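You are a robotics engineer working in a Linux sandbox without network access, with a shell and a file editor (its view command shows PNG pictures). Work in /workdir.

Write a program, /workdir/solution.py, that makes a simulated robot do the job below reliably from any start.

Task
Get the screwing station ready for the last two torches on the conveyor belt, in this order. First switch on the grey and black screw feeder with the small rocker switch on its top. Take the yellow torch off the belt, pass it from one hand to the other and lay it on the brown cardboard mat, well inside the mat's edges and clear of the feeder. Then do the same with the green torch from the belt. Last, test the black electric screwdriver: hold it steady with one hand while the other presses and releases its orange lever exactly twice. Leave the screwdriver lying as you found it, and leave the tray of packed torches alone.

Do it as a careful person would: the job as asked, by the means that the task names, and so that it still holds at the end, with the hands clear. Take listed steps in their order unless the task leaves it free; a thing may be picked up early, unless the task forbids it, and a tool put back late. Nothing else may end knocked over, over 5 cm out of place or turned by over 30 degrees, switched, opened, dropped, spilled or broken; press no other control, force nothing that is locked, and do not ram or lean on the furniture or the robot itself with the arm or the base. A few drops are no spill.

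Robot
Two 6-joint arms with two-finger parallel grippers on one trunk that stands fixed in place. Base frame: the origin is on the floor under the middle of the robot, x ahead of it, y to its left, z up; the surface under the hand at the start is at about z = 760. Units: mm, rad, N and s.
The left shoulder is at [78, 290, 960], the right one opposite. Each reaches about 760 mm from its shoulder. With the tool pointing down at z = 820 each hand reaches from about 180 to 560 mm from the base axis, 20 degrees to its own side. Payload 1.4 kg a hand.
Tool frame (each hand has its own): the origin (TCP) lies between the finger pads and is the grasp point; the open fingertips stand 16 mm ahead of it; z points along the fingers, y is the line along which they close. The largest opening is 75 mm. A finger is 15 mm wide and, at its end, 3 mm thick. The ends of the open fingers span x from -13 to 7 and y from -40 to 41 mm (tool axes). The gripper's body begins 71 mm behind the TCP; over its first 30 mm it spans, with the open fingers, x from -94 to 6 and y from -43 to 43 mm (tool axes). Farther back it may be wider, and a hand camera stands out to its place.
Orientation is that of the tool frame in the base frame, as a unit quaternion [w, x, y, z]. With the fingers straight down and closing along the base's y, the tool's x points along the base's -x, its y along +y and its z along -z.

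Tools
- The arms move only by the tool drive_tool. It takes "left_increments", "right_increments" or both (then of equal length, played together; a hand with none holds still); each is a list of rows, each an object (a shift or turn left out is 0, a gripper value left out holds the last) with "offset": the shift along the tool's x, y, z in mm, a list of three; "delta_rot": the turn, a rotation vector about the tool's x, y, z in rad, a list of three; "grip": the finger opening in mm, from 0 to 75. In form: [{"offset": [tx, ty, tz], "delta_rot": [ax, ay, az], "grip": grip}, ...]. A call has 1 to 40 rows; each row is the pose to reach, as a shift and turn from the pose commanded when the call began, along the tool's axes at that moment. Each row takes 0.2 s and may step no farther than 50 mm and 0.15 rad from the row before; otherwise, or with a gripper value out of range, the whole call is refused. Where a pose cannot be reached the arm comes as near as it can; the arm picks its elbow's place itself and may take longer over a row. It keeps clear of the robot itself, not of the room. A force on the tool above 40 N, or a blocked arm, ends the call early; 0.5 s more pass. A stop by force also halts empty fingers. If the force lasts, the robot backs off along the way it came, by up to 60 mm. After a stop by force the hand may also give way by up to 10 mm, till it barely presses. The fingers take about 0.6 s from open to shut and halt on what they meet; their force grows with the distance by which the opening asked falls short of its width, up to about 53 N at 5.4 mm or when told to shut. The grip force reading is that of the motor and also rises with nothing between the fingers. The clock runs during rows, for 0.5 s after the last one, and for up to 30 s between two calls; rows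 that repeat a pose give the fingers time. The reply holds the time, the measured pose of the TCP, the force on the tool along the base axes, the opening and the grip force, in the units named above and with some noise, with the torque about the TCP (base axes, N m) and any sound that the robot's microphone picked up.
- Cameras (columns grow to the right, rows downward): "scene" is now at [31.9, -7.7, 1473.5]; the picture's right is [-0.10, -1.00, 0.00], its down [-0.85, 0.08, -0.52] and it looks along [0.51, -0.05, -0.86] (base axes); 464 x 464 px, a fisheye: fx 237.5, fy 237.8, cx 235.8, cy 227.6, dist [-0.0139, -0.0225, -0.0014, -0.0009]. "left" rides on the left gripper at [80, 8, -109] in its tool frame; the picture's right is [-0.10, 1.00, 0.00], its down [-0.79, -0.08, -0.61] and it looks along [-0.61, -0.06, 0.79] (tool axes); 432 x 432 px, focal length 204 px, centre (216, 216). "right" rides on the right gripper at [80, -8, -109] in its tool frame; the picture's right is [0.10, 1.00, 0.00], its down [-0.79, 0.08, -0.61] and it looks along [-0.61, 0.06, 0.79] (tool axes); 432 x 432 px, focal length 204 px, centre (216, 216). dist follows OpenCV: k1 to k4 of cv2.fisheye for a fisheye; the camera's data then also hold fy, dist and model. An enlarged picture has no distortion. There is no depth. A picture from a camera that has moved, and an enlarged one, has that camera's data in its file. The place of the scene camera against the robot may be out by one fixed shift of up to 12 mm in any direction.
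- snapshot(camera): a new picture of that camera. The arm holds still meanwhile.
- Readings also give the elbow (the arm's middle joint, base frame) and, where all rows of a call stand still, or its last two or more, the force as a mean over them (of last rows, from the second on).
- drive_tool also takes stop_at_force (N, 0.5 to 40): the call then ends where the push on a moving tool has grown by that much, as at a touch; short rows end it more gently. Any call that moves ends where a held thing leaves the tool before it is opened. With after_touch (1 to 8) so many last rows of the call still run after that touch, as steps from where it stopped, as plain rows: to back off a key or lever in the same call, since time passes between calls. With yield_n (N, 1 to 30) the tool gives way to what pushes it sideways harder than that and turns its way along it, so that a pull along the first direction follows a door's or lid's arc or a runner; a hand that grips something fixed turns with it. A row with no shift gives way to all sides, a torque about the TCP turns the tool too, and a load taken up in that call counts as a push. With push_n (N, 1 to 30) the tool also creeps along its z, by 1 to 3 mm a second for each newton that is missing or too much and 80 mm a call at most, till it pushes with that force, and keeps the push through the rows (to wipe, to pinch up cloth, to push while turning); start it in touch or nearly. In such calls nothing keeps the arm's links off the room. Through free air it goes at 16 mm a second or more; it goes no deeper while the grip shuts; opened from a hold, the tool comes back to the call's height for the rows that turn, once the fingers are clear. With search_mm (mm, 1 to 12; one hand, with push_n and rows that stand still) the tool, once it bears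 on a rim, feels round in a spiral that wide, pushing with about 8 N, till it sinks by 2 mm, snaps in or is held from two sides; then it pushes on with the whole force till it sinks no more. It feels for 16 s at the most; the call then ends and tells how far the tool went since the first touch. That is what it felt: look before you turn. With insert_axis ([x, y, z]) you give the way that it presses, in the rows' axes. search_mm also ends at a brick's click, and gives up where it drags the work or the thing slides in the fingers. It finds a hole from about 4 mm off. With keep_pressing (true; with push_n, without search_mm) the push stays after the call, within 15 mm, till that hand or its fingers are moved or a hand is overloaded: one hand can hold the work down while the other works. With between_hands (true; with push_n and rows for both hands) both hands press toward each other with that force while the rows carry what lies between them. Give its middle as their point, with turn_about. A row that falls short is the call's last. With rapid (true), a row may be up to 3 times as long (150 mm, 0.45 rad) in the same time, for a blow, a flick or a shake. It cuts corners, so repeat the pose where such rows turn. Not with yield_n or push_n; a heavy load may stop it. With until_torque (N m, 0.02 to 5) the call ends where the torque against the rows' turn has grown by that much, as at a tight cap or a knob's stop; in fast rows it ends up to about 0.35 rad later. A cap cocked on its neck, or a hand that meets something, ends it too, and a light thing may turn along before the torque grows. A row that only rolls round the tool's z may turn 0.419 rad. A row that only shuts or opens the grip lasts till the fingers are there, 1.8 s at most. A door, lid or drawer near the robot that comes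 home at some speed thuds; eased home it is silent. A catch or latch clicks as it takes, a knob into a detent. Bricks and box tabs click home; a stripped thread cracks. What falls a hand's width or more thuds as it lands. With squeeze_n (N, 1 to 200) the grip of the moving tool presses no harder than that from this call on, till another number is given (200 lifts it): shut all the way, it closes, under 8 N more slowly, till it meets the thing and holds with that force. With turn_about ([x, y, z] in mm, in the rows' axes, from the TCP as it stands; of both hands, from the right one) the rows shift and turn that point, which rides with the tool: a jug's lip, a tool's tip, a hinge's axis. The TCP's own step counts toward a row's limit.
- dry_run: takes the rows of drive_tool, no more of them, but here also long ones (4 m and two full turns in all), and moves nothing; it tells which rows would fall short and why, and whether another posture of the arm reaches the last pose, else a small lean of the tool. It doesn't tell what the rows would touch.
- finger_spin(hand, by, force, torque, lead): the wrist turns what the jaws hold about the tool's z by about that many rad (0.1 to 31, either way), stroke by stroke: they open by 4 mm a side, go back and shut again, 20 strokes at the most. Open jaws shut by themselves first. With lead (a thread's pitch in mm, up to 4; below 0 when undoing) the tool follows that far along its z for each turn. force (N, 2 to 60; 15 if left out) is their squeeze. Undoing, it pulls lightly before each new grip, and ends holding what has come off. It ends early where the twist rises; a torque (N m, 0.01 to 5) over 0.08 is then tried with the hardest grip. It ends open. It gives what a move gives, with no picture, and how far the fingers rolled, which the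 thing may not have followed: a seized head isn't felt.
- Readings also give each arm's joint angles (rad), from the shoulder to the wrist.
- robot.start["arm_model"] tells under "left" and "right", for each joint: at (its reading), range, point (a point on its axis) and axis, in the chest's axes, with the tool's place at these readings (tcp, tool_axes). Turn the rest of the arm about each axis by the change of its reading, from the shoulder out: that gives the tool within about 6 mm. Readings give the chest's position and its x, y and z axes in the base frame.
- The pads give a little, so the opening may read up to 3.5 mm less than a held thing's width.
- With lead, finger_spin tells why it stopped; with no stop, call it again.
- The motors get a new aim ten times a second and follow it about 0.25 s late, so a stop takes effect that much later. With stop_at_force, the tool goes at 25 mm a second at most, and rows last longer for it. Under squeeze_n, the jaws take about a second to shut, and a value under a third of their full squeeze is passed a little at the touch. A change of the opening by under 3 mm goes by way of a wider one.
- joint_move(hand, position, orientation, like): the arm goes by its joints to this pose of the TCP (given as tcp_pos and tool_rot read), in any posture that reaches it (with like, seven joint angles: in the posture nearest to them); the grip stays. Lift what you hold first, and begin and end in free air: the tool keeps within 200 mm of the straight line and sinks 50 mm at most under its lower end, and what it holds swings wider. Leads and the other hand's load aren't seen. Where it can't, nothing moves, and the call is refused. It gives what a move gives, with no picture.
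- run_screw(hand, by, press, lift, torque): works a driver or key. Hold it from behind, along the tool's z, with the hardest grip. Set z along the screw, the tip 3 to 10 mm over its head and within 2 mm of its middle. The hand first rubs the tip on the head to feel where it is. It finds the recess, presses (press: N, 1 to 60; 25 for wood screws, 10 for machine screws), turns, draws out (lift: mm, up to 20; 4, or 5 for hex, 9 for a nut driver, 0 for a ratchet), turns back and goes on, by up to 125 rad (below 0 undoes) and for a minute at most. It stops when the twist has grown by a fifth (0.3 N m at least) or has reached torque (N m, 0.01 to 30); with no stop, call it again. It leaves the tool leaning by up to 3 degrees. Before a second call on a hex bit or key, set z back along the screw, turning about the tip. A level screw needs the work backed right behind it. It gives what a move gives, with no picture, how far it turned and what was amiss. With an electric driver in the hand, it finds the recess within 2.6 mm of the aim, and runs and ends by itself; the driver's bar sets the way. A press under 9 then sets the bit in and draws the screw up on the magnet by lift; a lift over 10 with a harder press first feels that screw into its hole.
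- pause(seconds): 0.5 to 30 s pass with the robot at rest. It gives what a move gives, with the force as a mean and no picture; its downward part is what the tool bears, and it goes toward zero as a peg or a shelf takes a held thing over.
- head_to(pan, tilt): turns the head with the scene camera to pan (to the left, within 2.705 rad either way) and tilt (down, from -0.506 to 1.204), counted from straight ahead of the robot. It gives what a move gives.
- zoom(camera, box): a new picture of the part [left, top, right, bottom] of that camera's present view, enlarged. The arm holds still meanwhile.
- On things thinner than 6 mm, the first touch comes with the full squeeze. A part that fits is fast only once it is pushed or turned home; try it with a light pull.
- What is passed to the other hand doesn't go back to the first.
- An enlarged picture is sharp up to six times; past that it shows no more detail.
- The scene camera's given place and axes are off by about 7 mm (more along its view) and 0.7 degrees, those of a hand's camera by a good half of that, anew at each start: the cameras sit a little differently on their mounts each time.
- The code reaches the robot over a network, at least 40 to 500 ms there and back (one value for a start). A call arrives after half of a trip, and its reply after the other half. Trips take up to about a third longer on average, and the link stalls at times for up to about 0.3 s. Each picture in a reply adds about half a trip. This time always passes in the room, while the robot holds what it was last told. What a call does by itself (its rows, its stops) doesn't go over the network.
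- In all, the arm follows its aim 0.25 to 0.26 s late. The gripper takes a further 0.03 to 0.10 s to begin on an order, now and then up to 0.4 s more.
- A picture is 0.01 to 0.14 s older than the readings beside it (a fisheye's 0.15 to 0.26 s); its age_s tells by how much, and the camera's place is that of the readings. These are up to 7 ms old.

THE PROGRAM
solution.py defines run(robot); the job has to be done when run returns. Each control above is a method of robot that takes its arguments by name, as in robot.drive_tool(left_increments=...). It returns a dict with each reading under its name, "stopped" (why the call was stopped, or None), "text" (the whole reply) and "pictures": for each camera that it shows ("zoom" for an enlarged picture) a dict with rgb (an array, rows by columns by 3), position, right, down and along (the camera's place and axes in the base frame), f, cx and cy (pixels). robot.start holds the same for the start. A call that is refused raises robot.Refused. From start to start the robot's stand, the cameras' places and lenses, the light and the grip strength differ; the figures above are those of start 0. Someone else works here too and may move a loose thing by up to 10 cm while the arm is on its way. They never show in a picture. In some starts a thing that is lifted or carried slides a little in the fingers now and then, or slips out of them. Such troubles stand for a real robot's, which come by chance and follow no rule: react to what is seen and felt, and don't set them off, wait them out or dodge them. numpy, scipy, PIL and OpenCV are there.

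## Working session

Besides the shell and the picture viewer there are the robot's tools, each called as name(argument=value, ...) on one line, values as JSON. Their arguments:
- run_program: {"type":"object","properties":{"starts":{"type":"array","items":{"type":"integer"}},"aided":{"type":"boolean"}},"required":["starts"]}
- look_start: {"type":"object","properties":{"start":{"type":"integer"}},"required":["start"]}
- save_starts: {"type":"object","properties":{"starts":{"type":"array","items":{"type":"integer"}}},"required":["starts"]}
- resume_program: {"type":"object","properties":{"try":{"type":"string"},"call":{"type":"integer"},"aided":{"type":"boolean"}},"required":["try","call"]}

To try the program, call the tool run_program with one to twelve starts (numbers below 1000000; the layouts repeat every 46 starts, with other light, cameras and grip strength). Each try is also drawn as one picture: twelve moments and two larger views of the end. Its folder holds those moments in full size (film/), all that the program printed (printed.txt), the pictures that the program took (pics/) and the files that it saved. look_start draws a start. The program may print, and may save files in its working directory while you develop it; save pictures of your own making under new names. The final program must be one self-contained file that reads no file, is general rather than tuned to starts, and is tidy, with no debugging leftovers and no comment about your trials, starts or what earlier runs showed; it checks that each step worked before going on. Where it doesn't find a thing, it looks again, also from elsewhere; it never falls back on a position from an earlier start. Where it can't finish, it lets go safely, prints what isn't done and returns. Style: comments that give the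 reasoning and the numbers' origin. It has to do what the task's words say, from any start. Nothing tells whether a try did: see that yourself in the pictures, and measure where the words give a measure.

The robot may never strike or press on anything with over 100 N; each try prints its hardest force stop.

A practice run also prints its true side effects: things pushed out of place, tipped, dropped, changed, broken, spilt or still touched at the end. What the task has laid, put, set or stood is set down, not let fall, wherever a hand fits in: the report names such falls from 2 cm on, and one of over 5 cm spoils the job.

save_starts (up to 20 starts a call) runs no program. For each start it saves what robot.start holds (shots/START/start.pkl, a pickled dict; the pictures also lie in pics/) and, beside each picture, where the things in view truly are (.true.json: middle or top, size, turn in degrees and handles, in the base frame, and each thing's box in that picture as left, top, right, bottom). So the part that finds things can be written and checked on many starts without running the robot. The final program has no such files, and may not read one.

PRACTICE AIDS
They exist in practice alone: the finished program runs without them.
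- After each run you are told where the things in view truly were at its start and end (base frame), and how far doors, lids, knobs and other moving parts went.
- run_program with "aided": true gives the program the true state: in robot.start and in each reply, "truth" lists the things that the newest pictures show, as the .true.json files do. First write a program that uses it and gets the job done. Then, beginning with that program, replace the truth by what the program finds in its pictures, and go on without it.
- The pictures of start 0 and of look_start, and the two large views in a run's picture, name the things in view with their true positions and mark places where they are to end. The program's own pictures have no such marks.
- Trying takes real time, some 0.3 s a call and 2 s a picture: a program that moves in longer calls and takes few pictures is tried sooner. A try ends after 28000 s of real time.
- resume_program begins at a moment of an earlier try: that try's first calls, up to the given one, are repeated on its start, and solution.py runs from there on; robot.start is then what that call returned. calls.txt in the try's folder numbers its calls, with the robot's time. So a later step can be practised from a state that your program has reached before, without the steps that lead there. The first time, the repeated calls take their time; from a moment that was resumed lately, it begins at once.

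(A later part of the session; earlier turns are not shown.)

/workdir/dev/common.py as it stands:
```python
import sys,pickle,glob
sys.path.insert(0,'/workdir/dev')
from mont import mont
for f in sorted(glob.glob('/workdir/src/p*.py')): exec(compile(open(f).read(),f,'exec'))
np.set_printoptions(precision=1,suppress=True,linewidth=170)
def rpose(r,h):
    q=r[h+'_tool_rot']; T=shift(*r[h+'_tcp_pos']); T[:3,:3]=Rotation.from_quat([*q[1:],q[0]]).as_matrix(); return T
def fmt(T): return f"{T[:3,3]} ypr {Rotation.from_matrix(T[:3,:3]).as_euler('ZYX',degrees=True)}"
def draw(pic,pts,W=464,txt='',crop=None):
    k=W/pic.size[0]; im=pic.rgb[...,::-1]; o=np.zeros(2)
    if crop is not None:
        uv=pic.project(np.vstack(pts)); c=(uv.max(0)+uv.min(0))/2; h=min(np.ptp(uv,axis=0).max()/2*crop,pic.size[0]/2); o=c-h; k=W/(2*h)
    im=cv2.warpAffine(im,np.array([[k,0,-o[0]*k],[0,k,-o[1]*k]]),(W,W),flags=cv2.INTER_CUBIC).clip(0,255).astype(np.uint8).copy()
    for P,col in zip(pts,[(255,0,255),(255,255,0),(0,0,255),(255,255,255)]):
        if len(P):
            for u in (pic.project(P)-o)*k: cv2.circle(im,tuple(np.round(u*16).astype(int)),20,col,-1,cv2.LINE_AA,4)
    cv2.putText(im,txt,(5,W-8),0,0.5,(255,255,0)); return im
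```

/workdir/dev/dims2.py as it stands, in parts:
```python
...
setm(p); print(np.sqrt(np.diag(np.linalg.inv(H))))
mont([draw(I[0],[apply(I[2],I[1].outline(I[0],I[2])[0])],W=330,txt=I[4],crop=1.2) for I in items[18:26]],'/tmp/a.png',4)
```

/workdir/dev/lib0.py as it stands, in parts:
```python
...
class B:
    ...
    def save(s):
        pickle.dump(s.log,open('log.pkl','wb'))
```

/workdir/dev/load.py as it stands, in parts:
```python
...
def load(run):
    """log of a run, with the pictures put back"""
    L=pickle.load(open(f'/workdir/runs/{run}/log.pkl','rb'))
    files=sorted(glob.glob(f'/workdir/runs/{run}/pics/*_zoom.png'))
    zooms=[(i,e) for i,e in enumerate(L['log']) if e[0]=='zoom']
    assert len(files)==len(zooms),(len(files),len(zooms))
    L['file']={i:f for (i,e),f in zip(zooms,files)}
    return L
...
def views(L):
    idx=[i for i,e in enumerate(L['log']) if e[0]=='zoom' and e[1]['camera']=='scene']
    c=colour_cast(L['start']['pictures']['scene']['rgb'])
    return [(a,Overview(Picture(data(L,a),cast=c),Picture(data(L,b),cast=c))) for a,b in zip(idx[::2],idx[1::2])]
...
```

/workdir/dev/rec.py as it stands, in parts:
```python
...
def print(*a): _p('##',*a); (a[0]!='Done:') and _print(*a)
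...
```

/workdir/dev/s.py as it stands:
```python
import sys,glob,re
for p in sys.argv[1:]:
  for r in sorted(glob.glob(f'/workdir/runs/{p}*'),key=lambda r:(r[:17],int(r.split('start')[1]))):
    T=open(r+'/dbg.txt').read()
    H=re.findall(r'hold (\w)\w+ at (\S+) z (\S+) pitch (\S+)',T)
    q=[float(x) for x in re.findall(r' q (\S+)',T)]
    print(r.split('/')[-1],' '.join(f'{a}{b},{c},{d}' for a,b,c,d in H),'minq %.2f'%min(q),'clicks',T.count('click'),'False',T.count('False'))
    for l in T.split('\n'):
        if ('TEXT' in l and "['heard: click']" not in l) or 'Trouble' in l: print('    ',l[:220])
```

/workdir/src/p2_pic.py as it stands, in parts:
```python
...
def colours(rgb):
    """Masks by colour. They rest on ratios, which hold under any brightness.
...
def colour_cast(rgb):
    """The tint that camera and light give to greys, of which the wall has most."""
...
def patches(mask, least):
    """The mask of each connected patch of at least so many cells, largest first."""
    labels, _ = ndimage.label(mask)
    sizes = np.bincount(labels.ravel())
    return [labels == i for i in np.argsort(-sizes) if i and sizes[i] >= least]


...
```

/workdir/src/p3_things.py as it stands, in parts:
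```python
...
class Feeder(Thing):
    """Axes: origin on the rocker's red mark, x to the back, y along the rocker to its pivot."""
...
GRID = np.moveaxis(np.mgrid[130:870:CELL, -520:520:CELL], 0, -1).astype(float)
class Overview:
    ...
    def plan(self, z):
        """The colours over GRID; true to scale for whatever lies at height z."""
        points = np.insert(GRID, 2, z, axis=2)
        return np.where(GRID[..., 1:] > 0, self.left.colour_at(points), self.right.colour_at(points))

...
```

run_program(starts=[26,27,28,29,30,31,32,33,34,35])

```text
start 26: the program ran to its end; ended at 270 s after 207 calls; force stops 0; side effects: none; picture: runs/017_start26/film.png
truly, at the start (base frame, mm): unscrewed torch middle [553.0, 100.0, 782.0], turned -90.0 degrees; taped cardboard mat top [335.0, 120.0, 762.0], turned -90.0 degrees; unscrewed torch middle [554.0, 220.0, 782.0], turned -90.0 degrees; electric screwdriver middle [276.0, -193.0, 782.0], turned -165.0 degrees; screwdriver lever middle [264.0, -196.0, 799.0], turned to -0.0 degrees (shut 0.0, open 4.0); direction switch middle [285.0, -263.0, 795.0], slid to 0.0 (shut 0.0, open 6.0); screw box middle [369.0, -293.0, 790.0], turned -88.0 degrees; feeder plug middle [459.0, -420.0, 845.0], turned -90.0 degrees; torch plug slider middle [258.0, 307.0, 860.0], slid to 0.0 (shut 0.0, open 16.0); torch switch middle [343.0, 307.0, 872.0], slid to -0.0 (shut 0.0, open 5.0); bit box middle [290.0, -425.0, 771.0], turned -94.0 degrees; spare bit middle [304.0, -425.0, 766.0], turned 179.0 degrees; spare bit middle [290.0, -425.0, 766.0], turned 176.0 degrees; spare bit middle [277.0, -425.0, 766.0], turned 173.0 degrees; screwdriver bit middle [243.0, -65.0, 781.0], turned to -0.0 degrees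 (shut 0.0, open 360.0); feeder cord middle [445.0, -321.0, 771.0]
truly, at the end (base frame, mm): feeder power switch middle [471.0, -157.0, 904.0], turned to 12.0 degrees (shut -12.0, open 12.0); unscrewed torch middle [370.0, 70.0, 785.0], turned 91.0 degrees; taped cardboard mat top [335.0, 120.0, 762.0], turned -90.0 degrees; unscrewed torch middle [364.0, 176.0, 785.0], turned 106.0 degrees; electric screwdriver middle [276.0, -193.0, 781.0], turned -165.0 degrees; screwdriver lever middle [263.0, -197.0, 799.0], turned to -0.0 degrees (shut 0.0, open 4.0); feeder plug middle [459.0, -420.0, 845.0], turned -90.0 degrees; torch switch middle [343.0, 307.0, 872.0], slid to -0.0 (shut 0.0, open 5.0); screwed torch middle [321.0, 311.0, 853.0], turned 92.0 degrees; feeder cord middle [445.0, -321.0, 771.0]; screwed torch middle [312.0, 406.0, 834.0], turned 83.0 degrees; screw box middle [370.0, -293.0, 790.0], turned -88.0 degrees; torch plug slider middle [258.0, 307.0, 860.0], slid to 0.0 (shut 0.0, open 16.0); screw middle [373.0, -282.0, 766.0], turned 73.0 degrees; screwed torch middle [280.0, 353.0, 824.0], turned -62.0 degrees; screwed torch middle [276.0, 446.0, 825.0], turned -61.0 degrees
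truly, parts that move: screwdriver lever turns from 0 (shut) to 4 (open) degrees: -0 at the start, -0 to 3.5 on the way, -0 at the end; direction switch slides from 0 (shut) to 6 (open) mm: 0 at the start, 0 to 0 on the way, 0 at the end; torch plug slider slides from 0 (shut) to 16 (open) mm: 0 at the start, 0 to 0 on the way, 0 at the end; torch switch slides from 0 (shut) to 5 (open) mm: -0 at the start, -0 to -0 on the way, -0 at the end; screwdriver bit turns from 0 (shut) to 360 (open) degrees: -0 at the start, -0 to 39843.3 on the way, 39843.3 at the end; feeder power switch turns from -12 (shut) to 12 (open) degrees: -12 at the start, -12 to 12 on the way, 12 at the end

start 27: the program ran to its end; ended at 285 s after 211 calls; force stops 0; side effects: none; picture: runs/017_start27/film.png
truly, at the start (base frame, mm): unscrewed torch middle [603.0, 50.0, 782.0], turned -90.0 degrees; taped cardboard mat top [385.0, 70.0, 762.0], turned -90.0 degrees; unscrewed torch middle [604.0, 170.0, 782.0], turned -90.0 degrees; electric screwdriver middle [326.0, -243.0, 782.0], turned -165.0 degrees; screwdriver lever middle [314.0, -246.0, 799.0], turned to -0.0 degrees (shut 0.0, open 4.0); torch plug slider middle [300.0, 253.0, 861.0], slid to 0.0 (shut 0.0, open 16.0); torch switch middle [386.0, 254.0, 873.0], slid to -0.0 (shut 0.0, open 5.0); spare bit middle [327.0, -475.0, 766.0], turned 173.0 degrees; screwed torch middle [363.0, 258.0, 853.0], turned 92.0 degrees; bit box middle [340.0, -475.0, 771.0], turned -94.0 degrees; spare bit middle [340.0, -475.0, 766.0], turned 176.0 degrees; spare bit middle [353.0, -475.0, 766.0], turned 179.0 degrees; screwdriver cord middle [267.0, -601.0, 766.0]; count slip middle [370.0, -580.0, 761.0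], its own corners [[323.0, -536.0, 760.0], [313.0, -609.0, 760.0], [417.0, -624.0, 760.0], [427.0, -551.0, 760.0]], 100% lying open; screwdriver bit middle [293.0, -115.0, 781.0], turned to -0.0 degrees (shut 0.0, open 360.0); screwed torch middle [329.0, 302.0, 824.0], turned -63.0 degrees
truly, at the end (base frame, mm): feeder power switch middle [521.0, -207.0, 904.0], turned to 12.0 degrees (shut -12.0, open 12.0); unscrewed torch middle [389.0, 28.0, 785.0], turned 94.0 degrees; taped cardboard mat top [385.0, 70.0, 762.0], turned -90.0 degrees; unscrewed torch middle [404.0, 134.0, 785.0], turned 94.0 degrees; electric screwdriver middle [326.0, -244.0, 781.0], turned -165.0 degrees; screwdriver lever middle [314.0, -247.0, 799.0], turned to -0.0 degrees (shut 0.0, open 4.0); torch switch middle [386.0, 254.0, 873.0], slid to -0.0 (shut 0.0, open 5.0); screwed torch middle [363.0, 354.0, 834.0], turned 86.0 degrees; feeder plug middle [509.0, -470.0, 845.0], turned -90.0 degrees; screwed torch middle [363.0, 258.0, 853.0], turned 92.0 degrees; screwed torch middle [316.0, 496.0, 874.0], turned 118.0 degrees; screwed torch middle [326.0, 394.0, 826.0], turned -61.0 degrees; screwed torch middle [310.0, 446.0, 835.0], turned 105.0 degrees; screw box middle [420.0, -343.0, 790.0], turned -88.0 degrees; screwed torch middle [329.0, 302.0, 824.0], turned -63.0 degrees; torch plug slider middle [300.0, 253.0, 861.0], slid to 0.0 (shut 0.0, open 16.0)
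truly, parts that move: screwdriver lever turns from 0 (shut) to 4 (open) degrees: -0 at the start, -0 to 3.6 on the way, -0 at the end; torch plug slider slides from 0 (shut) to 16 (open) mm: 0 at the start, 0 to 0 on the way, 0 at the end; torch switch slides from 0 (shut) to 5 (open) mm: -0 at the start, -0 to -0 on the way, -0 at the end; screwdriver bit turns from 0 (shut) to 360 (open) degrees: -0 at the start, -0 to 32736.7 on the way, 32736.7 at the end; feeder power switch turns from -12 (shut) to 12 (open) degrees: -12 at the start, -12 to 12 on the way, 12 at the end; direction switch slides from 0 (shut) to 6 (open) mm: 0 at the start, 0 to 0 on the way, 0 at the end

start 28: the program ran to its end; ended at 278 s after 198 calls; force stops 0; side effects: none; picture: runs/017_start28/film.png
truly, at the start (base frame, mm): unscrewed torch middle [653.0, 100.0, 782.0], turned -90.0 degrees; taped cardboard mat top [435.0, 120.0, 762.0], turned -90.0 degrees; unscrewed torch middle [654.0, 220.0, 782.0], turned -90.0 degrees; electric screwdriver middle [376.0, -193.0, 782.0], turned -165.0 degrees; screwdriver lever middle [364.0, -196.0, 799.0], turned to -0.0 degrees (shut 0.0, open 4.0); torch plug slider middle [350.0, 303.0, 861.0], slid to 0.0 (shut 0.0, open 16.0); torch switch middle [435.0, 304.0, 873.0], slid to -0.0 (shut 0.0, open 5.0); screwed torch middle [413.0, 308.0, 853.0], turned 92.0 degrees; screwdriver cord middle [318.0, -551.0, 766.0]; spare bit middle [377.0, -425.0, 766.0], turned 173.0 degrees; bit box middle [390.0, -425.0, 771.0], turned -94.0 degrees; spare bit middle [390.0, -425.0, 766.0], turned 176.0 degrees; spare bit middle [404.0, -425.0, 766.0], turned 179.0 degrees; screwed torch middle [379.0, 352.0,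 824.0], turned -63.0 degrees; count slip middle [420.0, -530.0, 761.0], its own corners [[373.0, -486.0, 760.0], [363.0, -559.0, 760.0], [467.0, -574.0, 760.0], [477.0, -501.0, 760.0]], 100% lying open; screwed torch middle [425.0, 327.0, 791.0], turned -88.0 degrees
truly, at the end (base frame, mm): feeder power switch middle [571.0, -157.0, 904.0], turned to 12.0 degrees (shut -12.0, open 12.0); unscrewed torch middle [439.0, 85.0, 785.0], turned 102.0 degrees; taped cardboard mat top [435.0, 120.0, 762.0], turned -90.0 degrees; unscrewed torch middle [423.0, 176.0, 785.0], turned 103.0 degrees; electric screwdriver middle [376.0, -193.0, 781.0], turned -165.0 degrees; screwdriver lever middle [363.0, -196.0, 799.0], turned to -0.0 degrees (shut 0.0, open 4.0); torch switch middle [435.0, 304.0, 873.0], slid to -0.0 (shut 0.0, open 5.0); screwed torch middle [413.0, 308.0, 853.0], turned 92.0 degrees; screwed torch middle [413.0, 404.0, 834.0], turned 86.0 degrees; torch plug slider middle [350.0, 303.0, 861.0], slid to 0.0 (shut 0.0, open 16.0); feeder plug middle [559.0, -420.0, 845.0], turned -90.0 degrees; screwed torch middle [379.0, 352.0, 824.0], turned -63.0 degrees; screwed torch middle [376.0, 444.0, 826.0], turned -61.0 degrees; screwed torch middle [360.0, 496.0, 835.0], turned 105.0 degrees; screwed torch middle [365.0, 547.0, 874.0], turned 118.0 degrees; screwed torch middle [425.0, 327.0, 791.0], turned -88.0 degrees
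truly, parts that move: screwdriver lever turns from 0 (shut) to 4 (open) degrees: -0 at the start, -0 to 3.6 on the way, -0 at the end; torch plug slider slides from 0 (shut) to 16 (open) mm: 0 at the start, 0 to 0 on the way, 0 at the end; torch switch slides from 0 (shut) to 5 (open) mm: -0 at the start, -0 to -0 on the way, -0 at the end; feeder power switch turns from -12 (shut) to 12 (open) degrees: -12 at the start, -12 to 12 on the way, 12 at the end; direction switch slides from 0 (shut) to 6 (open) mm: 0 at the start, 0 to 0 on the way, 0 at the end; screwdriver bit turns from 0 (shut) to 360 (open) degrees: -0 at the start, -0 to 39154.1 on the way, 39154.1 at the end

start 29: the program ran to its end; ended at 265 s after 198 calls; force stops 0; side effects: none; picture: runs/017_start29/film.png
truly, at the start (base frame, mm): unscrewed torch middle [603.0, 100.0, 782.0], turned -90.0 degrees; taped cardboard mat top [385.0, 120.0, 762.0], turned -90.0 degrees; unscrewed torch middle [604.0, 220.0, 782.0], turned -90.0 degrees; electric screwdriver middle [326.0, -193.0, 782.0], turned -165.0 degrees; screwdriver lever middle [314.0, -196.0, 799.0], turned to -0.0 degrees (shut 0.0, open 4.0); torch plug slider middle [300.0, 303.0, 861.0], slid to 0.0 (shut 0.0, open 16.0); spare bit middle [327.0, -425.0, 766.0], turned 173.0 degrees; bit box middle [340.0, -425.0, 771.0], turned -94.0 degrees; spare bit middle [340.0, -425.0, 766.0], turned 176.0 degrees; spare bit middle [354.0, -425.0, 766.0], turned 179.0 degrees; screwdriver cord middle [268.0, -551.0, 766.0]; torch switch middle [385.0, 304.0, 873.0], slid to -0.0 (shut 0.0, open 5.0); screwed torch middle [363.0, 308.0, 853.0], turned 92.0 degrees; count slip middle [370.0, -530.0, 761.0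], its own corners [[323.0, -486.0, 760.0], [313.0, -559.0, 760.0], [417.0, -574.0, 760.0], [427.0, -501.0, 760.0]], 100% lying open; screwdriver bit middle [293.0, -65.0, 781.0], turned to -0.0 degrees (shut 0.0, open 360.0); feeder plug middle [509.0, -420.0, 845.0], turned -90.0 degrees
truly, at the end (base frame, mm): feeder power switch middle [521.0, -157.0, 904.0], turned to 12.0 degrees (shut -12.0, open 12.0); unscrewed torch middle [377.0, 73.0, 785.0], turned 91.0 degrees; taped cardboard mat top [385.0, 120.0, 762.0], turned -90.0 degrees; unscrewed torch middle [389.0, 167.0, 785.0], turned 91.0 degrees; electric screwdriver middle [327.0, -192.0, 782.0], turned -165.0 degrees; screwdriver lever middle [314.0, -196.0, 799.0], turned to -0.0 degrees (shut 0.0, open 4.0); torch switch middle [385.0, 304.0, 873.0], slid to -0.0 (shut 0.0, open 5.0); screwed torch middle [363.0, 308.0, 853.0], turned 92.0 degrees; feeder plug middle [509.0, -420.0, 845.0], turned -90.0 degrees; screwed torch middle [363.0, 404.0, 834.0], turned 86.0 degrees; torch plug slider middle [300.0, 303.0, 861.0], slid to 0.0 (shut 0.0, open 16.0); screwed torch middle [329.0, 352.0, 824.0], turned -63.0 degrees; screwed torch middle [375.0, 327.0, 791.0], turned -88.0 degrees; screwed torch middle [326.0, 444.0, 826.0], turned -61.0 degrees; screwed torch middle [365.0, 438.0, 788.0], turned -89.0 degrees; screw box middle [420.0, -292.0, 790.0], turned -88.0 degrees
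truly, parts that move: screwdriver lever turns from 0 (shut) to 4 (open) degrees: -0 at the start, -0 to 3.6 on the way, -0 at the end; torch plug slider slides from 0 (shut) to 16 (open) mm: 0 at the start, 0 to 0 on the way, 0 at the end; torch switch slides from 0 (shut) to 5 (open) mm: -0 at the start, -0 to -0 on the way, -0 at the end; screwdriver bit turns from 0 (shut) to 360 (open) degrees: -0 at the start, -0 to 37636.9 on the way, 37636.9 at the end; feeder power switch turns from -12 (shut) to 12 (open) degrees: -12 at the start, -12 to 12 on the way, 12 at the end; direction switch slides from 0 (shut) to 6 (open) mm: 0 at the start, 0 to 0 on the way, 0 at the end

start 30: the program ran to its end; ended at 280 s after 209 calls; force stops 0; side effects: none; picture: runs/017_start30/film.png
truly, at the start (base frame, mm): feeder power switch middle [521.0, -107.0, 904.0], turned to -12.0 degrees (shut -12.0, open 12.0); unscrewed torch middle [603.0, 150.0, 782.0], turned -90.0 degrees; taped cardboard mat top [385.0, 170.0, 762.0], turned -90.0 degrees; unscrewed torch middle [604.0, 270.0, 782.0], turned -90.0 degrees; electric screwdriver middle [326.0, -143.0, 782.0], turned -165.0 degrees; screwdriver lever middle [314.0, -146.0, 799.0], turned to -0.0 degrees (shut 0.0, open 4.0); screwdriver cord middle [267.0, -501.0, 766.0]; torch plug slider middle [300.0, 353.0, 861.0], slid to 0.0 (shut 0.0, open 16.0); spare bit middle [327.0, -375.0, 766.0], turned 173.0 degrees; bit box middle [340.0, -375.0, 771.0], turned -94.0 degrees; spare bit middle [340.0, -375.0, 766.0], turned 176.0 degrees; spare bit middle [353.0, -375.0, 766.0], turned 179.0 degrees; torch switch middle [386.0, 354.0, 873.0], slid to -0.0 (shut 0.0, open 5.0); count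 slip middle [370.0, -480.0, 761.0], its own corners [[323.0, -436.0, 760.0], [313.0, -509.0, 760.0], [417.0, -524.0, 760.0], [427.0, -451.0, 760.0]], 100% lying open; screwed torch middle [363.0, 358.0, 853.0], turned 92.0 degrees; screwdriver bit middle [293.0, -15.0, 781.0], turned to -0.0 degrees (shut 0.0, open 360.0)
truly, at the end (base frame, mm): feeder power switch middle [521.0, -107.0, 904.0], turned to 12.0 degrees (shut -12.0, open 12.0); unscrewed torch middle [388.0, 125.0, 785.0], turned 104.0 degrees; taped cardboard mat top [385.0, 170.0, 762.0], turned -90.0 degrees; unscrewed torch middle [387.0, 222.0, 785.0], turned 103.0 degrees; electric screwdriver middle [327.0, -144.0, 781.0], turned -165.0 degrees; screwdriver lever middle [314.0, -147.0, 799.0], turned to -0.0 degrees (shut 0.0, open 4.0); torch switch middle [386.0, 354.0, 873.0], slid to -0.0 (shut 0.0, open 5.0); screwed torch middle [363.0, 358.0, 853.0], turned 92.0 degrees; feeder plug middle [509.0, -370.0, 845.0], turned -90.0 degrees; torch plug slider middle [300.0, 353.0, 861.0], slid to 0.0 (shut 0.0, open 16.0); screwed torch middle [363.0, 454.0, 834.0], turned 86.0 degrees; screwed torch middle [329.0, 402.0, 824.0], turned -63.0 degrees; screwed torch middle [326.0, 494.0, 826.0], turned -61.0 degrees; screwed torch middle [327.0, 431.0, 788.0], turned -88.0 degrees; screw box middle [419.0, -243.0, 790.0], turned -88.0 degrees; spare bit middle [353.0, -375.0, 766.0], turned 179.0 degrees
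truly, parts that move: feeder power switch turns from -12 (shut) to 12 (open) degrees: -12 at the start, -12 to 12 on the way, 12 at the end; screwdriver lever turns from 0 (shut) to 4 (open) degrees: -0 at the start, -0 to 3.6 on the way, -0 at the end; torch plug slider slides from 0 (shut) to 16 (open) mm: 0 at the start, 0 to 0 on the way, 0 at the end; torch switch slides from 0 (shut) to 5 (open) mm: -0 at the start, -0 to -0 on the way, -0 at the end; screwdriver bit turns from 0 (shut) to 360 (open) degrees: -0 at the start, -0 to 36717.8 on the way, 36717.8 at the end; direction switch slides from 0 (shut) to 6 (open) mm: 0 at the start, 0 to 0 on the way, 0 at the end

start 31: the program ran to its end; ended at 335 s after 213 calls; force stops 0; side effects: none; picture: runs/017_start31/film.png
truly, at the start (base frame, mm): feeder power switch middle [471.0, -157.0, 904.0], turned to -12.0 degrees (shut -12.0, open 12.0); unscrewed torch middle [553.0, 100.0, 782.0], turned -90.0 degrees; taped cardboard mat top [335.0, 120.0, 762.0], turned -90.0 degrees; unscrewed torch middle [554.0, 220.0, 782.0], turned -90.0 degrees; electric screwdriver middle [276.0, -193.0, 782.0], turned -165.0 degrees; screwdriver lever middle [264.0, -196.0, 799.0], turned to -0.0 degrees (shut 0.0, open 4.0); direction switch middle [285.0, -263.0, 795.0], slid to 0.0 (shut 0.0, open 6.0); torch switch middle [343.0, 307.0, 872.0], slid to -0.0 (shut 0.0, open 5.0); torch plug slider middle [258.0, 307.0, 860.0], slid to 0.0 (shut 0.0, open 16.0); screwed torch middle [321.0, 311.0, 853.0], turned 92.0 degrees; screw box middle [369.0, -293.0, 790.0], turned -88.0 degrees; feeder plug middle [459.0, -420.0, 845.0], turned -90.0 degrees; bit box middle [290.0, -425.0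, 771.0], turned -94.0 degrees; spare bit middle [304.0, -425.0, 766.0], turned 179.0 degrees; spare bit middle [290.0, -425.0, 766.0], turned 176.0 degrees; spare bit middle [277.0, -425.0, 766.0], turned 173.0 degrees
truly, at the end (base frame, mm): feeder power switch middle [471.0, -157.0, 904.0], turned to 12.0 degrees (shut -12.0, open 12.0); unscrewed torch middle [355.0, 78.0, 785.0], turned 91.0 degrees; taped cardboard mat top [335.0, 120.0, 762.0], turned -90.0 degrees; unscrewed torch middle [359.0, 188.0, 785.0], turned 106.0 degrees; electric screwdriver middle [276.0, -194.0, 781.0], turned -165.0 degrees; screwdriver lever middle [264.0, -197.0, 799.0], turned to -0.0 degrees (shut 0.0, open 4.0); feeder plug middle [459.0, -420.0, 845.0], turned -90.0 degrees; torch switch middle [343.0, 307.0, 872.0], slid to -0.0 (shut 0.0, open 5.0); screwed torch middle [321.0, 311.0, 853.0], turned 92.0 degrees; screwed torch middle [312.0, 406.0, 834.0], turned 83.0 degrees; feeder cord middle [445.0, -321.0, 771.0]; torch plug slider middle [258.0, 307.0, 860.0], slid to 0.0 (shut 0.0, open 16.0); screw box middle [369.0, -293.0, 790.0], turned -88.0 degrees; screwed torch middle [280.0, 353.0, 824.0], turned -62.0 degrees; screw middle [372.0, -303.0, 766.0], turned 50.0 degrees; screwed torch middle [276.0, 446.0, 825.0], turned -61.0 degrees
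truly, parts that move: feeder power switch turns from -12 (shut) to 12 (open) degrees: -12 at the start, -12 to 12 on the way, 12 at the end; screwdriver lever turns from 0 (shut) to 4 (open) degrees: -0 at the start, -0 to 3.6 on the way, -0 at the end; direction switch slides from 0 (shut) to 6 (open) mm: 0 at the start, 0 to 0 on the way, 0 at the end; torch switch slides from 0 (shut) to 5 (open) mm: -0 at the start, -0 to -0 on the way, -0 at the end; torch plug slider slides from 0 (shut) to 16 (open) mm: 0 at the start, 0 to 0 on the way, 0 at the end; screwdriver bit turns from 0 (shut) to 360 (open) degrees: -0 at the start, -0 to 53989.3 on the way, 53989.3 at the end

start 32: the program ran to its end; ended at 264 s after 200 calls; force stops 0; side effects: none; picture: runs/017_start32/film.png
truly, at the start (base frame, mm): feeder power switch middle [521.0, -207.0, 904.0], turned to -12.0 degrees (shut -12.0, open 12.0); unscrewed torch middle [603.0, 50.0, 782.0], turned -90.0 degrees; taped cardboard mat top [385.0, 70.0, 762.0], turned -90.0 degrees; unscrewed torch middle [604.0, 170.0, 782.0], turned -90.0 degrees; electric screwdriver middle [326.0, -243.0, 782.0], turned -165.0 degrees; screwdriver lever middle [314.0, -246.0, 799.0], turned to -0.0 degrees (shut 0.0, open 4.0); torch plug slider middle [300.0, 253.0, 861.0], slid to 0.0 (shut 0.0, open 16.0); torch switch middle [386.0, 254.0, 873.0], slid to -0.0 (shut 0.0, open 5.0); screwed torch middle [363.0, 258.0, 853.0], turned 92.0 degrees; screwdriver bit middle [293.0, -115.0, 781.0], turned to -0.0 degrees (shut 0.0, open 360.0); direction switch middle [335.0, -313.0, 795.0], slid to 0.0 (shut 0.0, open 6.0); screw feeder middle [458.0, -158.0, 832.0], turned -94.0 degrees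; screwed torch middle [329.0, 302.0, 824.0], turned -63.0 degrees; screwed torch middle [375.0, 277.0, 791.0], turned -88.0 degrees; screwed torch middle [363.0, 354.0, 834.0], turned 86.0 degrees; screwed torch middle [327.0, 331.0, 788.0], turned -88.0 degrees
truly, at the end (base frame, mm): feeder power switch middle [521.0, -207.0, 904.0], turned to 12.0 degrees (shut -12.0, open 12.0); unscrewed torch middle [383.0, 24.0, 785.0], turned 92.0 degrees; taped cardboard mat top [385.0, 70.0, 762.0], turned -90.0 degrees; unscrewed torch middle [390.0, 118.0, 785.0], turned 92.0 degrees; electric screwdriver middle [326.0, -243.0, 782.0], turned -165.0 degrees; screwdriver lever middle [314.0, -246.0, 799.0], turned to -0.0 degrees (shut 0.0, open 4.0); torch switch middle [386.0, 254.0, 873.0], slid to -0.0 (shut 0.0, open 5.0); screwed torch middle [363.0, 354.0, 834.0], turned 86.0 degrees; screwed torch middle [363.0, 258.0, 853.0], turned 92.0 degrees; torch plug slider middle [300.0, 253.0, 861.0], slid to 0.0 (shut 0.0, open 16.0); screwed torch middle [329.0, 302.0, 824.0], turned -63.0 degrees; screwed torch middle [326.0, 394.0, 826.0], turned -61.0 degrees; feeder plug middle [509.0, -470.0, 845.0], turned -90.0 degrees; screwed torch middle [310.0, 446.0, 835.0], turned 105.0 degrees; screwed torch middle [375.0, 277.0, 791.0], turned -88.0 degrees; screwed torch middle [365.0, 388.0, 788.0], turned -89.0 degrees
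truly, parts that move: feeder power switch turns from -12 (shut) to 12 (open) degrees: -12 at the start, -12 to 12 on the way, 12 at the end; screwdriver lever turns from 0 (shut) to 4 (open) degrees: -0 at the start, -0 to 3.6 on the way, -0 at the end; torch plug slider slides from 0 (shut) to 16 (open) mm: 0 at the start, 0 to 0 on the way, 0 at the end; torch switch slides from 0 (shut) to 5 (open) mm: -0 at the start, -0 to -0 on the way, -0 at the end; screwdriver bit turns from 0 (shut) to 360 (open) degrees: -0 at the start, -0 to 29005.1 on the way, 29005.1 at the end; direction switch slides from 0 (shut) to 6 (open) mm: 0 at the start, 0 to 0 on the way, 0 at the end

start 33: the program ran to its end; ended at 275 s after 200 calls; force stops 0; side effects: none; picture: runs/017_start33/film.png
truly, at the start (base frame, mm): feeder power switch middle [571.0, -157.0, 904.0], turned to -12.0 degrees (shut -12.0, open 12.0); unscrewed torch middle [653.0, 100.0, 782.0], turned -90.0 degrees; taped cardboard mat top [435.0, 120.0, 762.0], turned -90.0 degrees; unscrewed torch middle [654.0, 220.0, 782.0], turned -90.0 degrees; electric screwdriver middle [376.0, -193.0, 782.0], turned -165.0 degrees; screwdriver lever middle [364.0, -196.0, 799.0], turned to -0.0 degrees (shut 0.0, open 4.0); torch plug slider middle [350.0, 303.0, 861.0], slid to 0.0 (shut 0.0, open 16.0); screwed torch middle [413.0, 308.0, 853.0], turned 92.0 degrees; screwdriver bit middle [343.0, -65.0, 781.0], turned to -0.0 degrees (shut 0.0, open 360.0); screwed torch middle [379.0, 352.0, 824.0], turned -63.0 degrees; screw feeder middle [508.0, -108.0, 832.0], turned -94.0 degrees; screwed torch middle [425.0, 327.0, 791.0], turned -88.0 degrees; screw box middle [469.0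, -293.0, 790.0], turned -88.0 degrees; screwed torch middle [413.0, 404.0, 834.0], turned 86.0 degrees; screwed torch middle [377.0, 381.0, 788.0], turned -88.0 degrees; screwed torch middle [376.0, 444.0, 826.0], turned -61.0 degrees
truly, at the end (base frame, mm): feeder power switch middle [571.0, -157.0, 904.0], turned to 12.0 degrees (shut -12.0, open 12.0); unscrewed torch middle [444.0, 89.0, 785.0], turned 109.0 degrees; taped cardboard mat top [435.0, 120.0, 762.0], turned -90.0 degrees; unscrewed torch middle [421.0, 181.0, 785.0], turned 110.0 degrees; electric screwdriver middle [377.0, -194.0, 781.0], turned -166.0 degrees; screwdriver lever middle [364.0, -197.0, 799.0], turned to -0.0 degrees (shut 0.0, open 4.0); screwed torch middle [413.0, 308.0, 853.0], turned 92.0 degrees; screwed torch middle [413.0, 404.0, 834.0], turned 86.0 degrees; torch plug slider middle [350.0, 303.0, 861.0], slid to 0.0 (shut 0.0, open 16.0); screwed torch middle [379.0, 352.0, 824.0], turned -63.0 degrees; feeder plug middle [559.0, -420.0, 845.0], turned -90.0 degrees; screwed torch middle [376.0, 444.0, 826.0], turned -61.0 degrees; screwed torch middle [425.0, 327.0, 791.0], turned -88.0 degrees; screwed torch middle [360.0, 496.0, 835.0], turned 105.0 degrees; screwed torch middle [377.0, 381.0, 788.0], turned -88.0 degrees; screwed torch middle [366.0, 546.0, 874.0], turned 118.0 degrees
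truly, parts that move: feeder power switch turns from -12 (shut) to 12 (open) degrees: -12 at the start, -12 to 12 on the way, 12 at the end; screwdriver lever turns from 0 (shut) to 4 (open) degrees: -0 at the start, -0 to 3.6 on the way, -0 at the end; torch plug slider slides from 0 (shut) to 16 (open) mm: 0 at the start, 0 to 0 on the way, 0 at the end; screwdriver bit turns from 0 (shut) to 360 (open) degrees: -0 at the start, -0 to 33069.4 on the way, 33069.4 at the end; torch switch slides from 0 (shut) to 5 (open) mm: -0 at the start, -0 to -0 on the way, -0 at the end; direction switch slides from 0 (shut) to 6 (open) mm: 0 at the start, 0 to 0 on the way, 0 at the end

start 34: the program ran to its end; ended at 192 s after 181 calls; force stops 0; side effects: none; picture: runs/017_start34/film.png
truly, at the start (base frame, mm): unscrewed torch middle [603.0, 100.0, 782.0], turned -90.0 degrees; taped cardboard mat top [385.0, 120.0, 762.0], turned -90.0 degrees; unscrewed torch middle [604.0, 220.0, 782.0], turned -90.0 degrees; electric screwdriver middle [326.0, -193.0, 782.0], turned -165.0 degrees; screwdriver lever middle [314.0, -196.0, 799.0], turned to -0.0 degrees (shut 0.0, open 4.0); spare bit middle [327.0, -425.0, 766.0], turned 173.0 degrees; bit box middle [340.0, -425.0, 771.0], turned -94.0 degrees; spare bit middle [340.0, -425.0, 766.0], turned 176.0 degrees; spare bit middle [353.0, -425.0, 766.0], turned 179.0 degrees; screwdriver cord middle [267.0, -551.0, 766.0]; torch plug slider middle [300.0, 303.0, 861.0], slid to 0.0 (shut 0.0, open 16.0); screwdriver bit middle [293.0, -65.0, 781.0], turned to -0.0 degrees (shut 0.0, open 360.0); count slip middle [370.0, -530.0, 761.0], its own corners [[323.0, -486.0, 760.0], [313.0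, -559.0, 760.0], [417.0, -574.0, 760.0], [427.0, -501.0, 760.0]], 100% lying open; torch switch middle [386.0, 304.0, 873.0], slid to -0.0 (shut 0.0, open 5.0); feeder plug middle [509.0, -420.0, 845.0], turned -90.0 degrees; screwed torch middle [363.0, 308.0, 853.0], turned 92.0 degrees
truly, at the end (base frame, mm): feeder power switch middle [521.0, -157.0, 904.0], turned to -12.0 degrees (shut -12.0, open 12.0); unscrewed torch middle [603.0, 100.0, 782.0], turned -90.0 degrees; taped cardboard mat top [385.0, 120.0, 762.0], turned -90.0 degrees; unscrewed torch middle [604.0, 220.0, 782.0], turned -90.0 degrees; electric screwdriver middle [326.0, -193.0, 782.0], turned -165.0 degrees; screwdriver lever middle [314.0, -196.0, 799.0], turned to -0.0 degrees (shut 0.0, open 4.0); torch switch middle [386.0, 304.0, 873.0], slid to -0.0 (shut 0.0, open 5.0); feeder plug middle [509.0, -420.0, 845.0], turned -90.0 degrees; screwed torch middle [363.0, 308.0, 853.0], turned 92.0 degrees; screwed torch middle [363.0, 404.0, 834.0], turned 86.0 degrees; torch plug slider middle [300.0, 303.0, 861.0], slid to 0.0 (shut 0.0, open 16.0); screwed torch middle [329.0, 352.0, 824.0], turned -63.0 degrees; screw box middle [419.0, -293.0, 790.0], turned -88.0 degrees; screwed torch middle [326.0, 444.0, 826.0], turned -61.0 degrees; feeder cord middle [495.0, -321.0, 771.0]; screwed torch middle [327.0, 381.0, 788.0], turned -88.0 degrees
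truly, parts that move: screwdriver lever turns from 0 (shut) to 4 (open) degrees: -0 at the start, -0 to -0 on the way, -0 at the end; torch plug slider slides from 0 (shut) to 16 (open) mm: 0 at the start, 0 to 0 on the way, 0 at the end; screwdriver bit turns from 0 (shut) to 360 (open) degrees: -0 at the start, -0 to -0 on the way, -0 at the end; torch switch slides from 0 (shut) to 5 (open) mm: -0 at the start, -0 to -0 on the way, -0 at the end; feeder power switch turns from -12 (shut) to 12 (open) degrees: -12 at the start, -12 to -12 on the way, -12 at the end; direction switch slides from 0 (shut) to 6 (open) mm: 0 at the start, 0 to 0 on the way, 0 at the end
Trouble (switch on the feeder): cannot find the feeder's switch
Trouble (switch on the feeder): cannot find the feeder's switch
Trouble (switch on the feeder): cannot find the feeder's switch
Trouble (switch on the feeder): cannot find the feeder's switch
Trouble (switch on the feeder): cannot find the feeder's switch
Trouble (switch on the feeder): cannot find the feeder's switch
Trouble (switch on the feeder): cannot find the feeder's switch
Trouble (switch on the feeder): cannot find the feeder's switch
Not done: switch on the feeder; pass and lay the yellow torch; pass and lay the green torch; see that both torches lie well; test the screwdriver; see that the torches still lie well

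start 35: the program ran to its end; ended at 300 s after 198 calls; force stops 0; side effects: none; picture: runs/017_start35/film.png
truly, at the start (base frame, mm): unscrewed torch middle [603.0, 50.0, 782.0], turned -90.0 degrees; taped cardboard mat top [385.0, 70.0, 762.0], turned -90.0 degrees; unscrewed torch middle [604.0, 170.0, 782.0], turned -90.0 degrees; electric screwdriver middle [326.0, -243.0, 782.0], turned -165.0 degrees; screwdriver lever middle [314.0, -246.0, 799.0], turned to -0.0 degrees (shut 0.0, open 4.0); torch plug slider middle [300.0, 253.0, 861.0], slid to 0.0 (shut 0.0, open 16.0); torch switch middle [386.0, 254.0, 873.0], slid to -0.0 (shut 0.0, open 5.0); screwed torch middle [363.0, 258.0, 853.0], turned 92.0 degrees; spare bit middle [327.0, -475.0, 766.0], turned 173.0 degrees; bit box middle [340.0, -475.0, 771.0], turned -94.0 degrees; spare bit middle [340.0, -475.0, 766.0], turned 176.0 degrees; spare bit middle [353.0, -475.0, 766.0], turned 179.0 degrees; screwdriver cord middle [267.0, -601.0, 766.0]; screwed torch middle [329.0, 302.0, 824.0], turned -63.0 degrees; count slip middle [370.0, -580.0, 761.0], its own corners [[323.0, -536.0, 760.0], [313.0, -609.0, 760.0], [417.0, -624.0, 760.0], [427.0, -551.0, 760.0]], 100% lying open; screwed torch middle [375.0, 277.0, 791.0], turned -88.0 degrees
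truly, at the end (base frame, mm): feeder power switch middle [521.0, -207.0, 904.0], turned to 12.0 degrees (shut -12.0, open 12.0); unscrewed torch middle [377.0, 25.0, 785.0], turned 91.0 degrees; taped cardboard mat top [385.0, 70.0, 762.0], turned -90.0 degrees; unscrewed torch middle [403.0, 138.0, 785.0], turned 91.0 degrees; electric screwdriver middle [326.0, -243.0, 781.0], turned -165.0 degrees; screwdriver lever middle [314.0, -246.0, 799.0], turned to -0.0 degrees (shut 0.0, open 4.0); torch switch middle [386.0, 254.0, 873.0], slid to -0.0 (shut 0.0, open 5.0); screwed torch middle [363.0, 354.0, 834.0], turned 86.0 degrees; screwed torch middle [363.0, 258.0, 853.0], turned 92.0 degrees; feeder plug middle [509.0, -470.0, 845.0], turned -90.0 degrees; screwed torch middle [326.0, 394.0, 826.0], turned -61.0 degrees; screwed torch middle [316.0, 496.0, 874.0], turned 118.0 degrees; torch plug slider middle [300.0, 253.0, 861.0], slid to 0.0 (shut 0.0, open 16.0); screwed torch middle [329.0, 302.0, 824.0], turned -63.0 degrees; screwed torch middle [310.0, 446.0, 835.0], turned 105.0 degrees; screw box middle [419.0, -343.0, 790.0], turned -88.0 degrees
truly, parts that move: screwdriver lever turns from 0 (shut) to 4 (open) degrees: -0 at the start, -0 to 3.6 on the way, -0 at the end; torch plug slider slides from 0 (shut) to 16 (open) mm: 0 at the start, 0 to 0 on the way, 0 at the end; torch switch slides from 0 (shut) to 5 (open) mm: -0 at the start, -0 to -0 on the way, -0 at the end; feeder power switch turns from -12 (shut) to 12 (open) degrees: -12 at the start, -12 to 12 on the way, 12 at the end; direction switch slides from 0 (shut) to 6 (open) mm: 0 at the start, 0 to 0 on the way, 0 at the end; screwdriver bit turns from 0 (shut) to 360 (open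) degrees: -0 at the start, -0 to 37335.8 on the way, 37335.8 at the end
```

```bash
cd /workdir && python3 dev/s.py 017_start2 017_start3[0-35]; grep -E "TIP" runs/017*/dbg.txt | sed 's/.*start//; s/.dbg.*thing//'; grep survey runs/017_start34/dbg.txt | head -4; cat > dev/f1.py <<'E'
from load import *
L=load('017_start34'); print(colour_cast(L['start']['pictures']['scene']['rgb']))
ims=[]
for a,v in views(L)[:3]:
    rgb=v.plan(Feeder.MARK_Z); c=colours(rgb)['red']; grey = np.ptp(rgb, axis=2) < 8 + 0.25 * rgb.max(2)
    s=np.s_[130:240,150:260]
    print([(GRID[p].mean(0),p.sum(),rgb[p].mean(0)) for p in patches(c,1)][:8])
    for im in (np.clip(rgb*1.3,0,255),np.dstack([c*255,grey*120,grey*120])): ims.append(cv2.resize(im[s][::-1,::-1].astype(np.uint8),(400,400),interpolation=cv2.INTER_NEAREST))
Image.fromarray(np.vstack([np.hstack(ims[::2]),np.hstack(ims[1::2])])).save('/tmp/a.png')
E
python3 dev/f1.py
```

```text
017_start26 l-63,2,43 l-62,2,43 r17,2,42 r17,4,43 l-63,3,44 l-61,3,44 r18,5,44 r18,4,43 minq 0.81 clicks 3 False 0
017_start27 l-59,3,45 l-58,2,44 r19,3,44 r19,3,44 l-64,4,43 l-64,3,46 r17,2,44 r18,4,45 minq 0.79 clicks 3 False 0
017_start28 l-61,4,44 l-60,4,44 r16,3,43 r15,5,45 l-63,2,43 l-64,1,47 r17,1,41 r17,2,43 minq 0.67 clicks 3 False 0
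017_start29 l-62,5,43 l-62,4,43 r16,1,40 r16,3,43 l-60,7,43 l-60,6,43 r17,4,46 r17,5,47 minq 0.68 clicks 3 False 0
017_start30 l-63,4,43 l-62,4,46 r18,2,43 r17,2,43 l-61,5,43 l-61,5,43 r18,5,46 r17,2,43 minq 0.77 clicks 3 False 0
017_start31 l-61,5,43 l-60,4,47 r16,5,41 r17,6,42 l-60,6,44 l-59,5,46 r16,5,44 r16,4,43 minq 0.73 clicks 3 False 0
017_start32 l-60,-1,45 l-61,-1,44 r18,5,41 r17,3,39 l-61,2,43 l-62,2,43 r22,6,47 r21,4,46 minq 0.11 clicks 3 False 0
017_start33 l-61,5,43 l-61,4,49 r15,2,43 r14,1,48 l-62,2,44 l-62,2,44 r18,3,45 r16,1,42 minq 0.74 clicks 3 False 0
017_start35 l-63,5,43 l-63,4,44 r17,2,41 r16,2,44 l-62,2,43 l-62,2,43 r16,0,44 r16,2,45 minq 0.75 clicks 3 False 0
26 feeder's switch [-0.1 -1.3 -0.9][-176.3   14.8 -164.2]
26 screwdriver [-0.5 -0.1 28.2][157.1  30.5 138.7]
26 screwdriver [-0.8 -1.  28.1][156.7  30.5 138.6]
27 feeder's switch [ 3.4 -2.1 -2.3][-169.9   18.3 -163. ]
27 screwdriver [-0.8  1.4 28.2][135.8  31.5 156.8]
27 screwdriver [-0.7 -2.8 28.4][137.3  30.5 159.1]
28 feeder's switch [ 2.  -0.7 -1. ][-176.2   30.5 -167.6]
28 screwdriver [ 1.3  1.2 24.8][160.5  34.1 163.8]
28 screwdriver [-0.6 -1.9 25. ][161.5  34.1 164.7]
29 feeder's switch [ 3.7 -1.3 -2. ][-172.8   24.7 -167.8]
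29 screwdriver [-0.2  2.2 25.7][161.2  34.2 165.3]
29 screwdriver [-0.1 -0.3 25.6][161.1  35.3 165.1]
30 feeder's switch [ 2.2 -2.7 -1.9][-176.    24.7 -166.9]
30 screwdriver [ 0.6 -1.3 27.3][171.7  36.2 164.8]
30 screwdriver [-2.  -1.2 27. ][171.7  37.9 165.8]
31 feeder's switch [ 2.9 -2.7 -3.7][-176.5   14.4 -167.3]
31 screwdriver [-1.2 -0.6 27.6][154.7  35.9 139.3]
31 screwdriver [-2.2  0.6 27.7][154.5  35.5 138.6]
32 feeder's switch [ 2.7 -2.4 -1.7][-174.4   19.8 -168.2]
32 screwdriver [-0.4 -1.2 28.9][137.9  32.7 158.9]
32 screwdriver [-2.6 -1.1 28.7][137.7  31.3 158.6]
33 feeder's switch [ 4.5 -1.7 -2.3][-167.6   27.4 -162.6]
33 screwdriver [-1.3 -2.1 26.9][172.6  37.3 167. ]
33 screwdriver [-1.5 -2.4 27.2][171.8  37.2 166.3]
35 feeder's switch [ 1.9 -1.9 -2.7][-174.3   19.5 -165.4]
35 screwdriver [-2.5 -2.7 29. ][137.4  31.4 157.8]
35 screwdriver [-0.4 -2.9 29. ][137.4  30.9 158.1]
  9   9.2 survey 0.7 yellow [607.1  96.5] -0 r-3
 16  16.2 survey 0.6 yellow [606.8  93. ] -1 r-4
 23  23.0 survey 0.8 green  [609.7 220.7] -0 r-4 yellow [609.5  98.8] -0 r-4
 31  32.1 survey 0.7 yellow [607.6  96. ] -1 r-4
[1. 1. 1.]
[(array([ 522., -167.]), np.int64(10), array([58.4, 25.5, 28.3], dtype=float32))]
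[(array([ 520.2, -169.3]), np.int64(9), array([56.7, 24. , 26.9], dtype=float32))]
[(array([ 523.3, -164.9]), np.int64(11), array([56.3, 24.3, 27. ], dtype=float32))]
```

View /tmp/a.png

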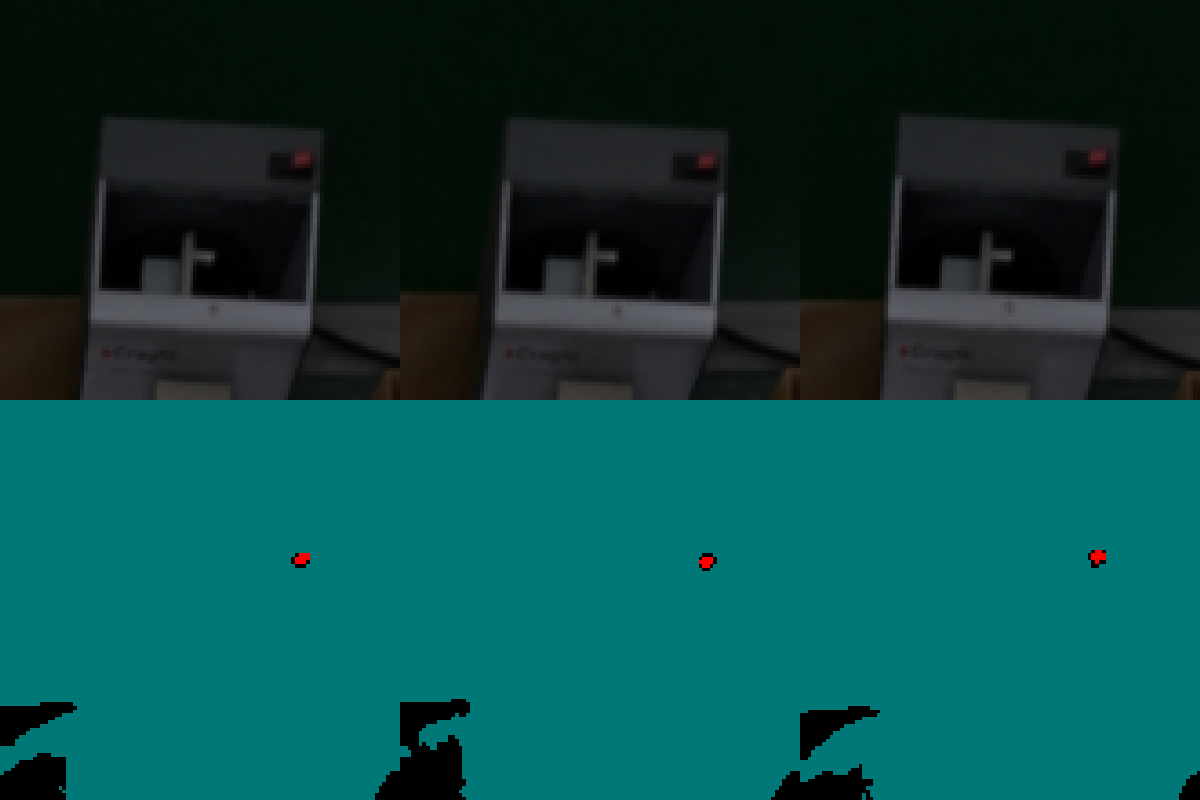

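save_starts(starts=[100,101,102,103,104,105,106,107,108,109,110,111,112,113,114,115,116,117,118,119])

```text
shots/100: start.pkl, pics/000_scene.true.json, pics/000_right.true.json, pics/000_left.true.json
shots/101: start.pkl, pics/000_scene.true.json, pics/000_right.true.json, pics/000_left.true.json
shots/102: start.pkl, pics/000_scene.true.json, pics/000_right.true.json, pics/000_left.true.json
shots/103: start.pkl, pics/000_scene.true.json, pics/000_right.true.json, pics/000_left.true.json
shots/104: start.pkl, pics/000_scene.true.json, pics/000_right.true.json, pics/000_left.true.json
shots/105: start.pkl, pics/000_scene.true.json, pics/000_right.true.json, pics/000_left.true.json
shots/106: start.pkl, pics/000_scene.true.json, pics/000_right.true.json, pics/000_left.true.json
shots/107: start.pkl, pics/000_scene.true.json, pics/000_right.true.json, pics/000_left.true.json
shots/108: start.pkl, pics/000_scene.true.json, pics/000_right.true.json, pics/000_left.true.json
shots/109: start.pkl, pics/000_scene.true.json, pics/000_right.true.json, pics/000_left.true.json
shots/110: start.pkl, pics/000_scene.true.json, pics/000_right.true.json, pics/000_left.true.json
shots/111: start.pkl, pics/000_scene.true.json, pics/000_right.true.json, pics/000_left.true.json
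shots/112: start.pkl, pics/000_scene.true.json, pics/000_right.true.json, pics/000_left.true.json
shots/113: start.pkl, pics/000_scene.true.json, pics/000_right.true.json, pics/000_left.true.json
shots/114: start.pkl, pics/000_scene.true.json, pics/000_right.true.json, pics/000_left.true.json
shots/115: start.pkl, pics/000_scene.true.json, pics/000_right.true.json, pics/000_left.true.json
shots/116: start.pkl, pics/000_scene.true.json, pics/000_right.true.json, pics/000_left.true.json
shots/117: start.pkl, pics/000_scene.true.json, pics/000_right.true.json, pics/000_left.true.json
shots/118: start.pkl, pics/000_scene.true.json, pics/000_right.true.json, pics/000_left.true.json
shots/119: start.pkl, pics/000_scene.true.json, pics/000_right.true.json, pics/000_left.true.json
```

save_starts(starts=[120,121,122,123,124,125,126,127,128,129,130,131,132,133,134,135,136,137,138,139])

```text
shots/120: start.pkl, pics/000_scene.true.json, pics/000_right.true.json, pics/000_left.true.json
shots/121: start.pkl, pics/000_scene.true.json, pics/000_right.true.json, pics/000_left.true.json
shots/122: start.pkl, pics/000_scene.true.json, pics/000_right.true.json, pics/000_left.true.json
shots/123: start.pkl, pics/000_scene.true.json, pics/000_right.true.json, pics/000_left.true.json
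shots/124: start.pkl, pics/000_scene.true.json, pics/000_right.true.json, pics/000_left.true.json
shots/125: start.pkl, pics/000_scene.true.json, pics/000_right.true.json, pics/000_left.true.json
shots/126: start.pkl, pics/000_scene.true.json, pics/000_right.true.json, pics/000_left.true.json
shots/127: start.pkl, pics/000_scene.true.json, pics/000_right.true.json, pics/000_left.true.json
shots/128: start.pkl, pics/000_scene.true.json, pics/000_right.true.json, pics/000_left.true.json
shots/129: start.pkl, pics/000_scene.true.json, pics/000_right.true.json, pics/000_left.true.json
shots/130: start.pkl, pics/000_scene.true.json, pics/000_right.true.json, pics/000_left.true.json
shots/131: start.pkl, pics/000_scene.true.json, pics/000_right.true.json, pics/000_left.true.json
shots/132: start.pkl, pics/000_scene.true.json, pics/000_right.true.json, pics/000_left.true.json
shots/133: start.pkl, pics/000_scene.true.json, pics/000_right.true.json, pics/000_left.true.json
shots/134: start.pkl, pics/000_scene.true.json, pics/000_right.true.json, pics/000_left.true.json
shots/135: start.pkl, pics/000_scene.true.json, pics/000_right.true.json, pics/000_left.true.json
shots/136: start.pkl, pics/000_scene.true.json, pics/000_right.true.json, pics/000_left.true.json
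shots/137: start.pkl, pics/000_scene.true.json, pics/000_right.true.json, pics/000_left.true.json
shots/138: start.pkl, pics/000_scene.true.json, pics/000_right.true.json, pics/000_left.true.json
shots/139: start.pkl, pics/000_scene.true.json, pics/000_right.true.json, pics/000_left.true.json
```

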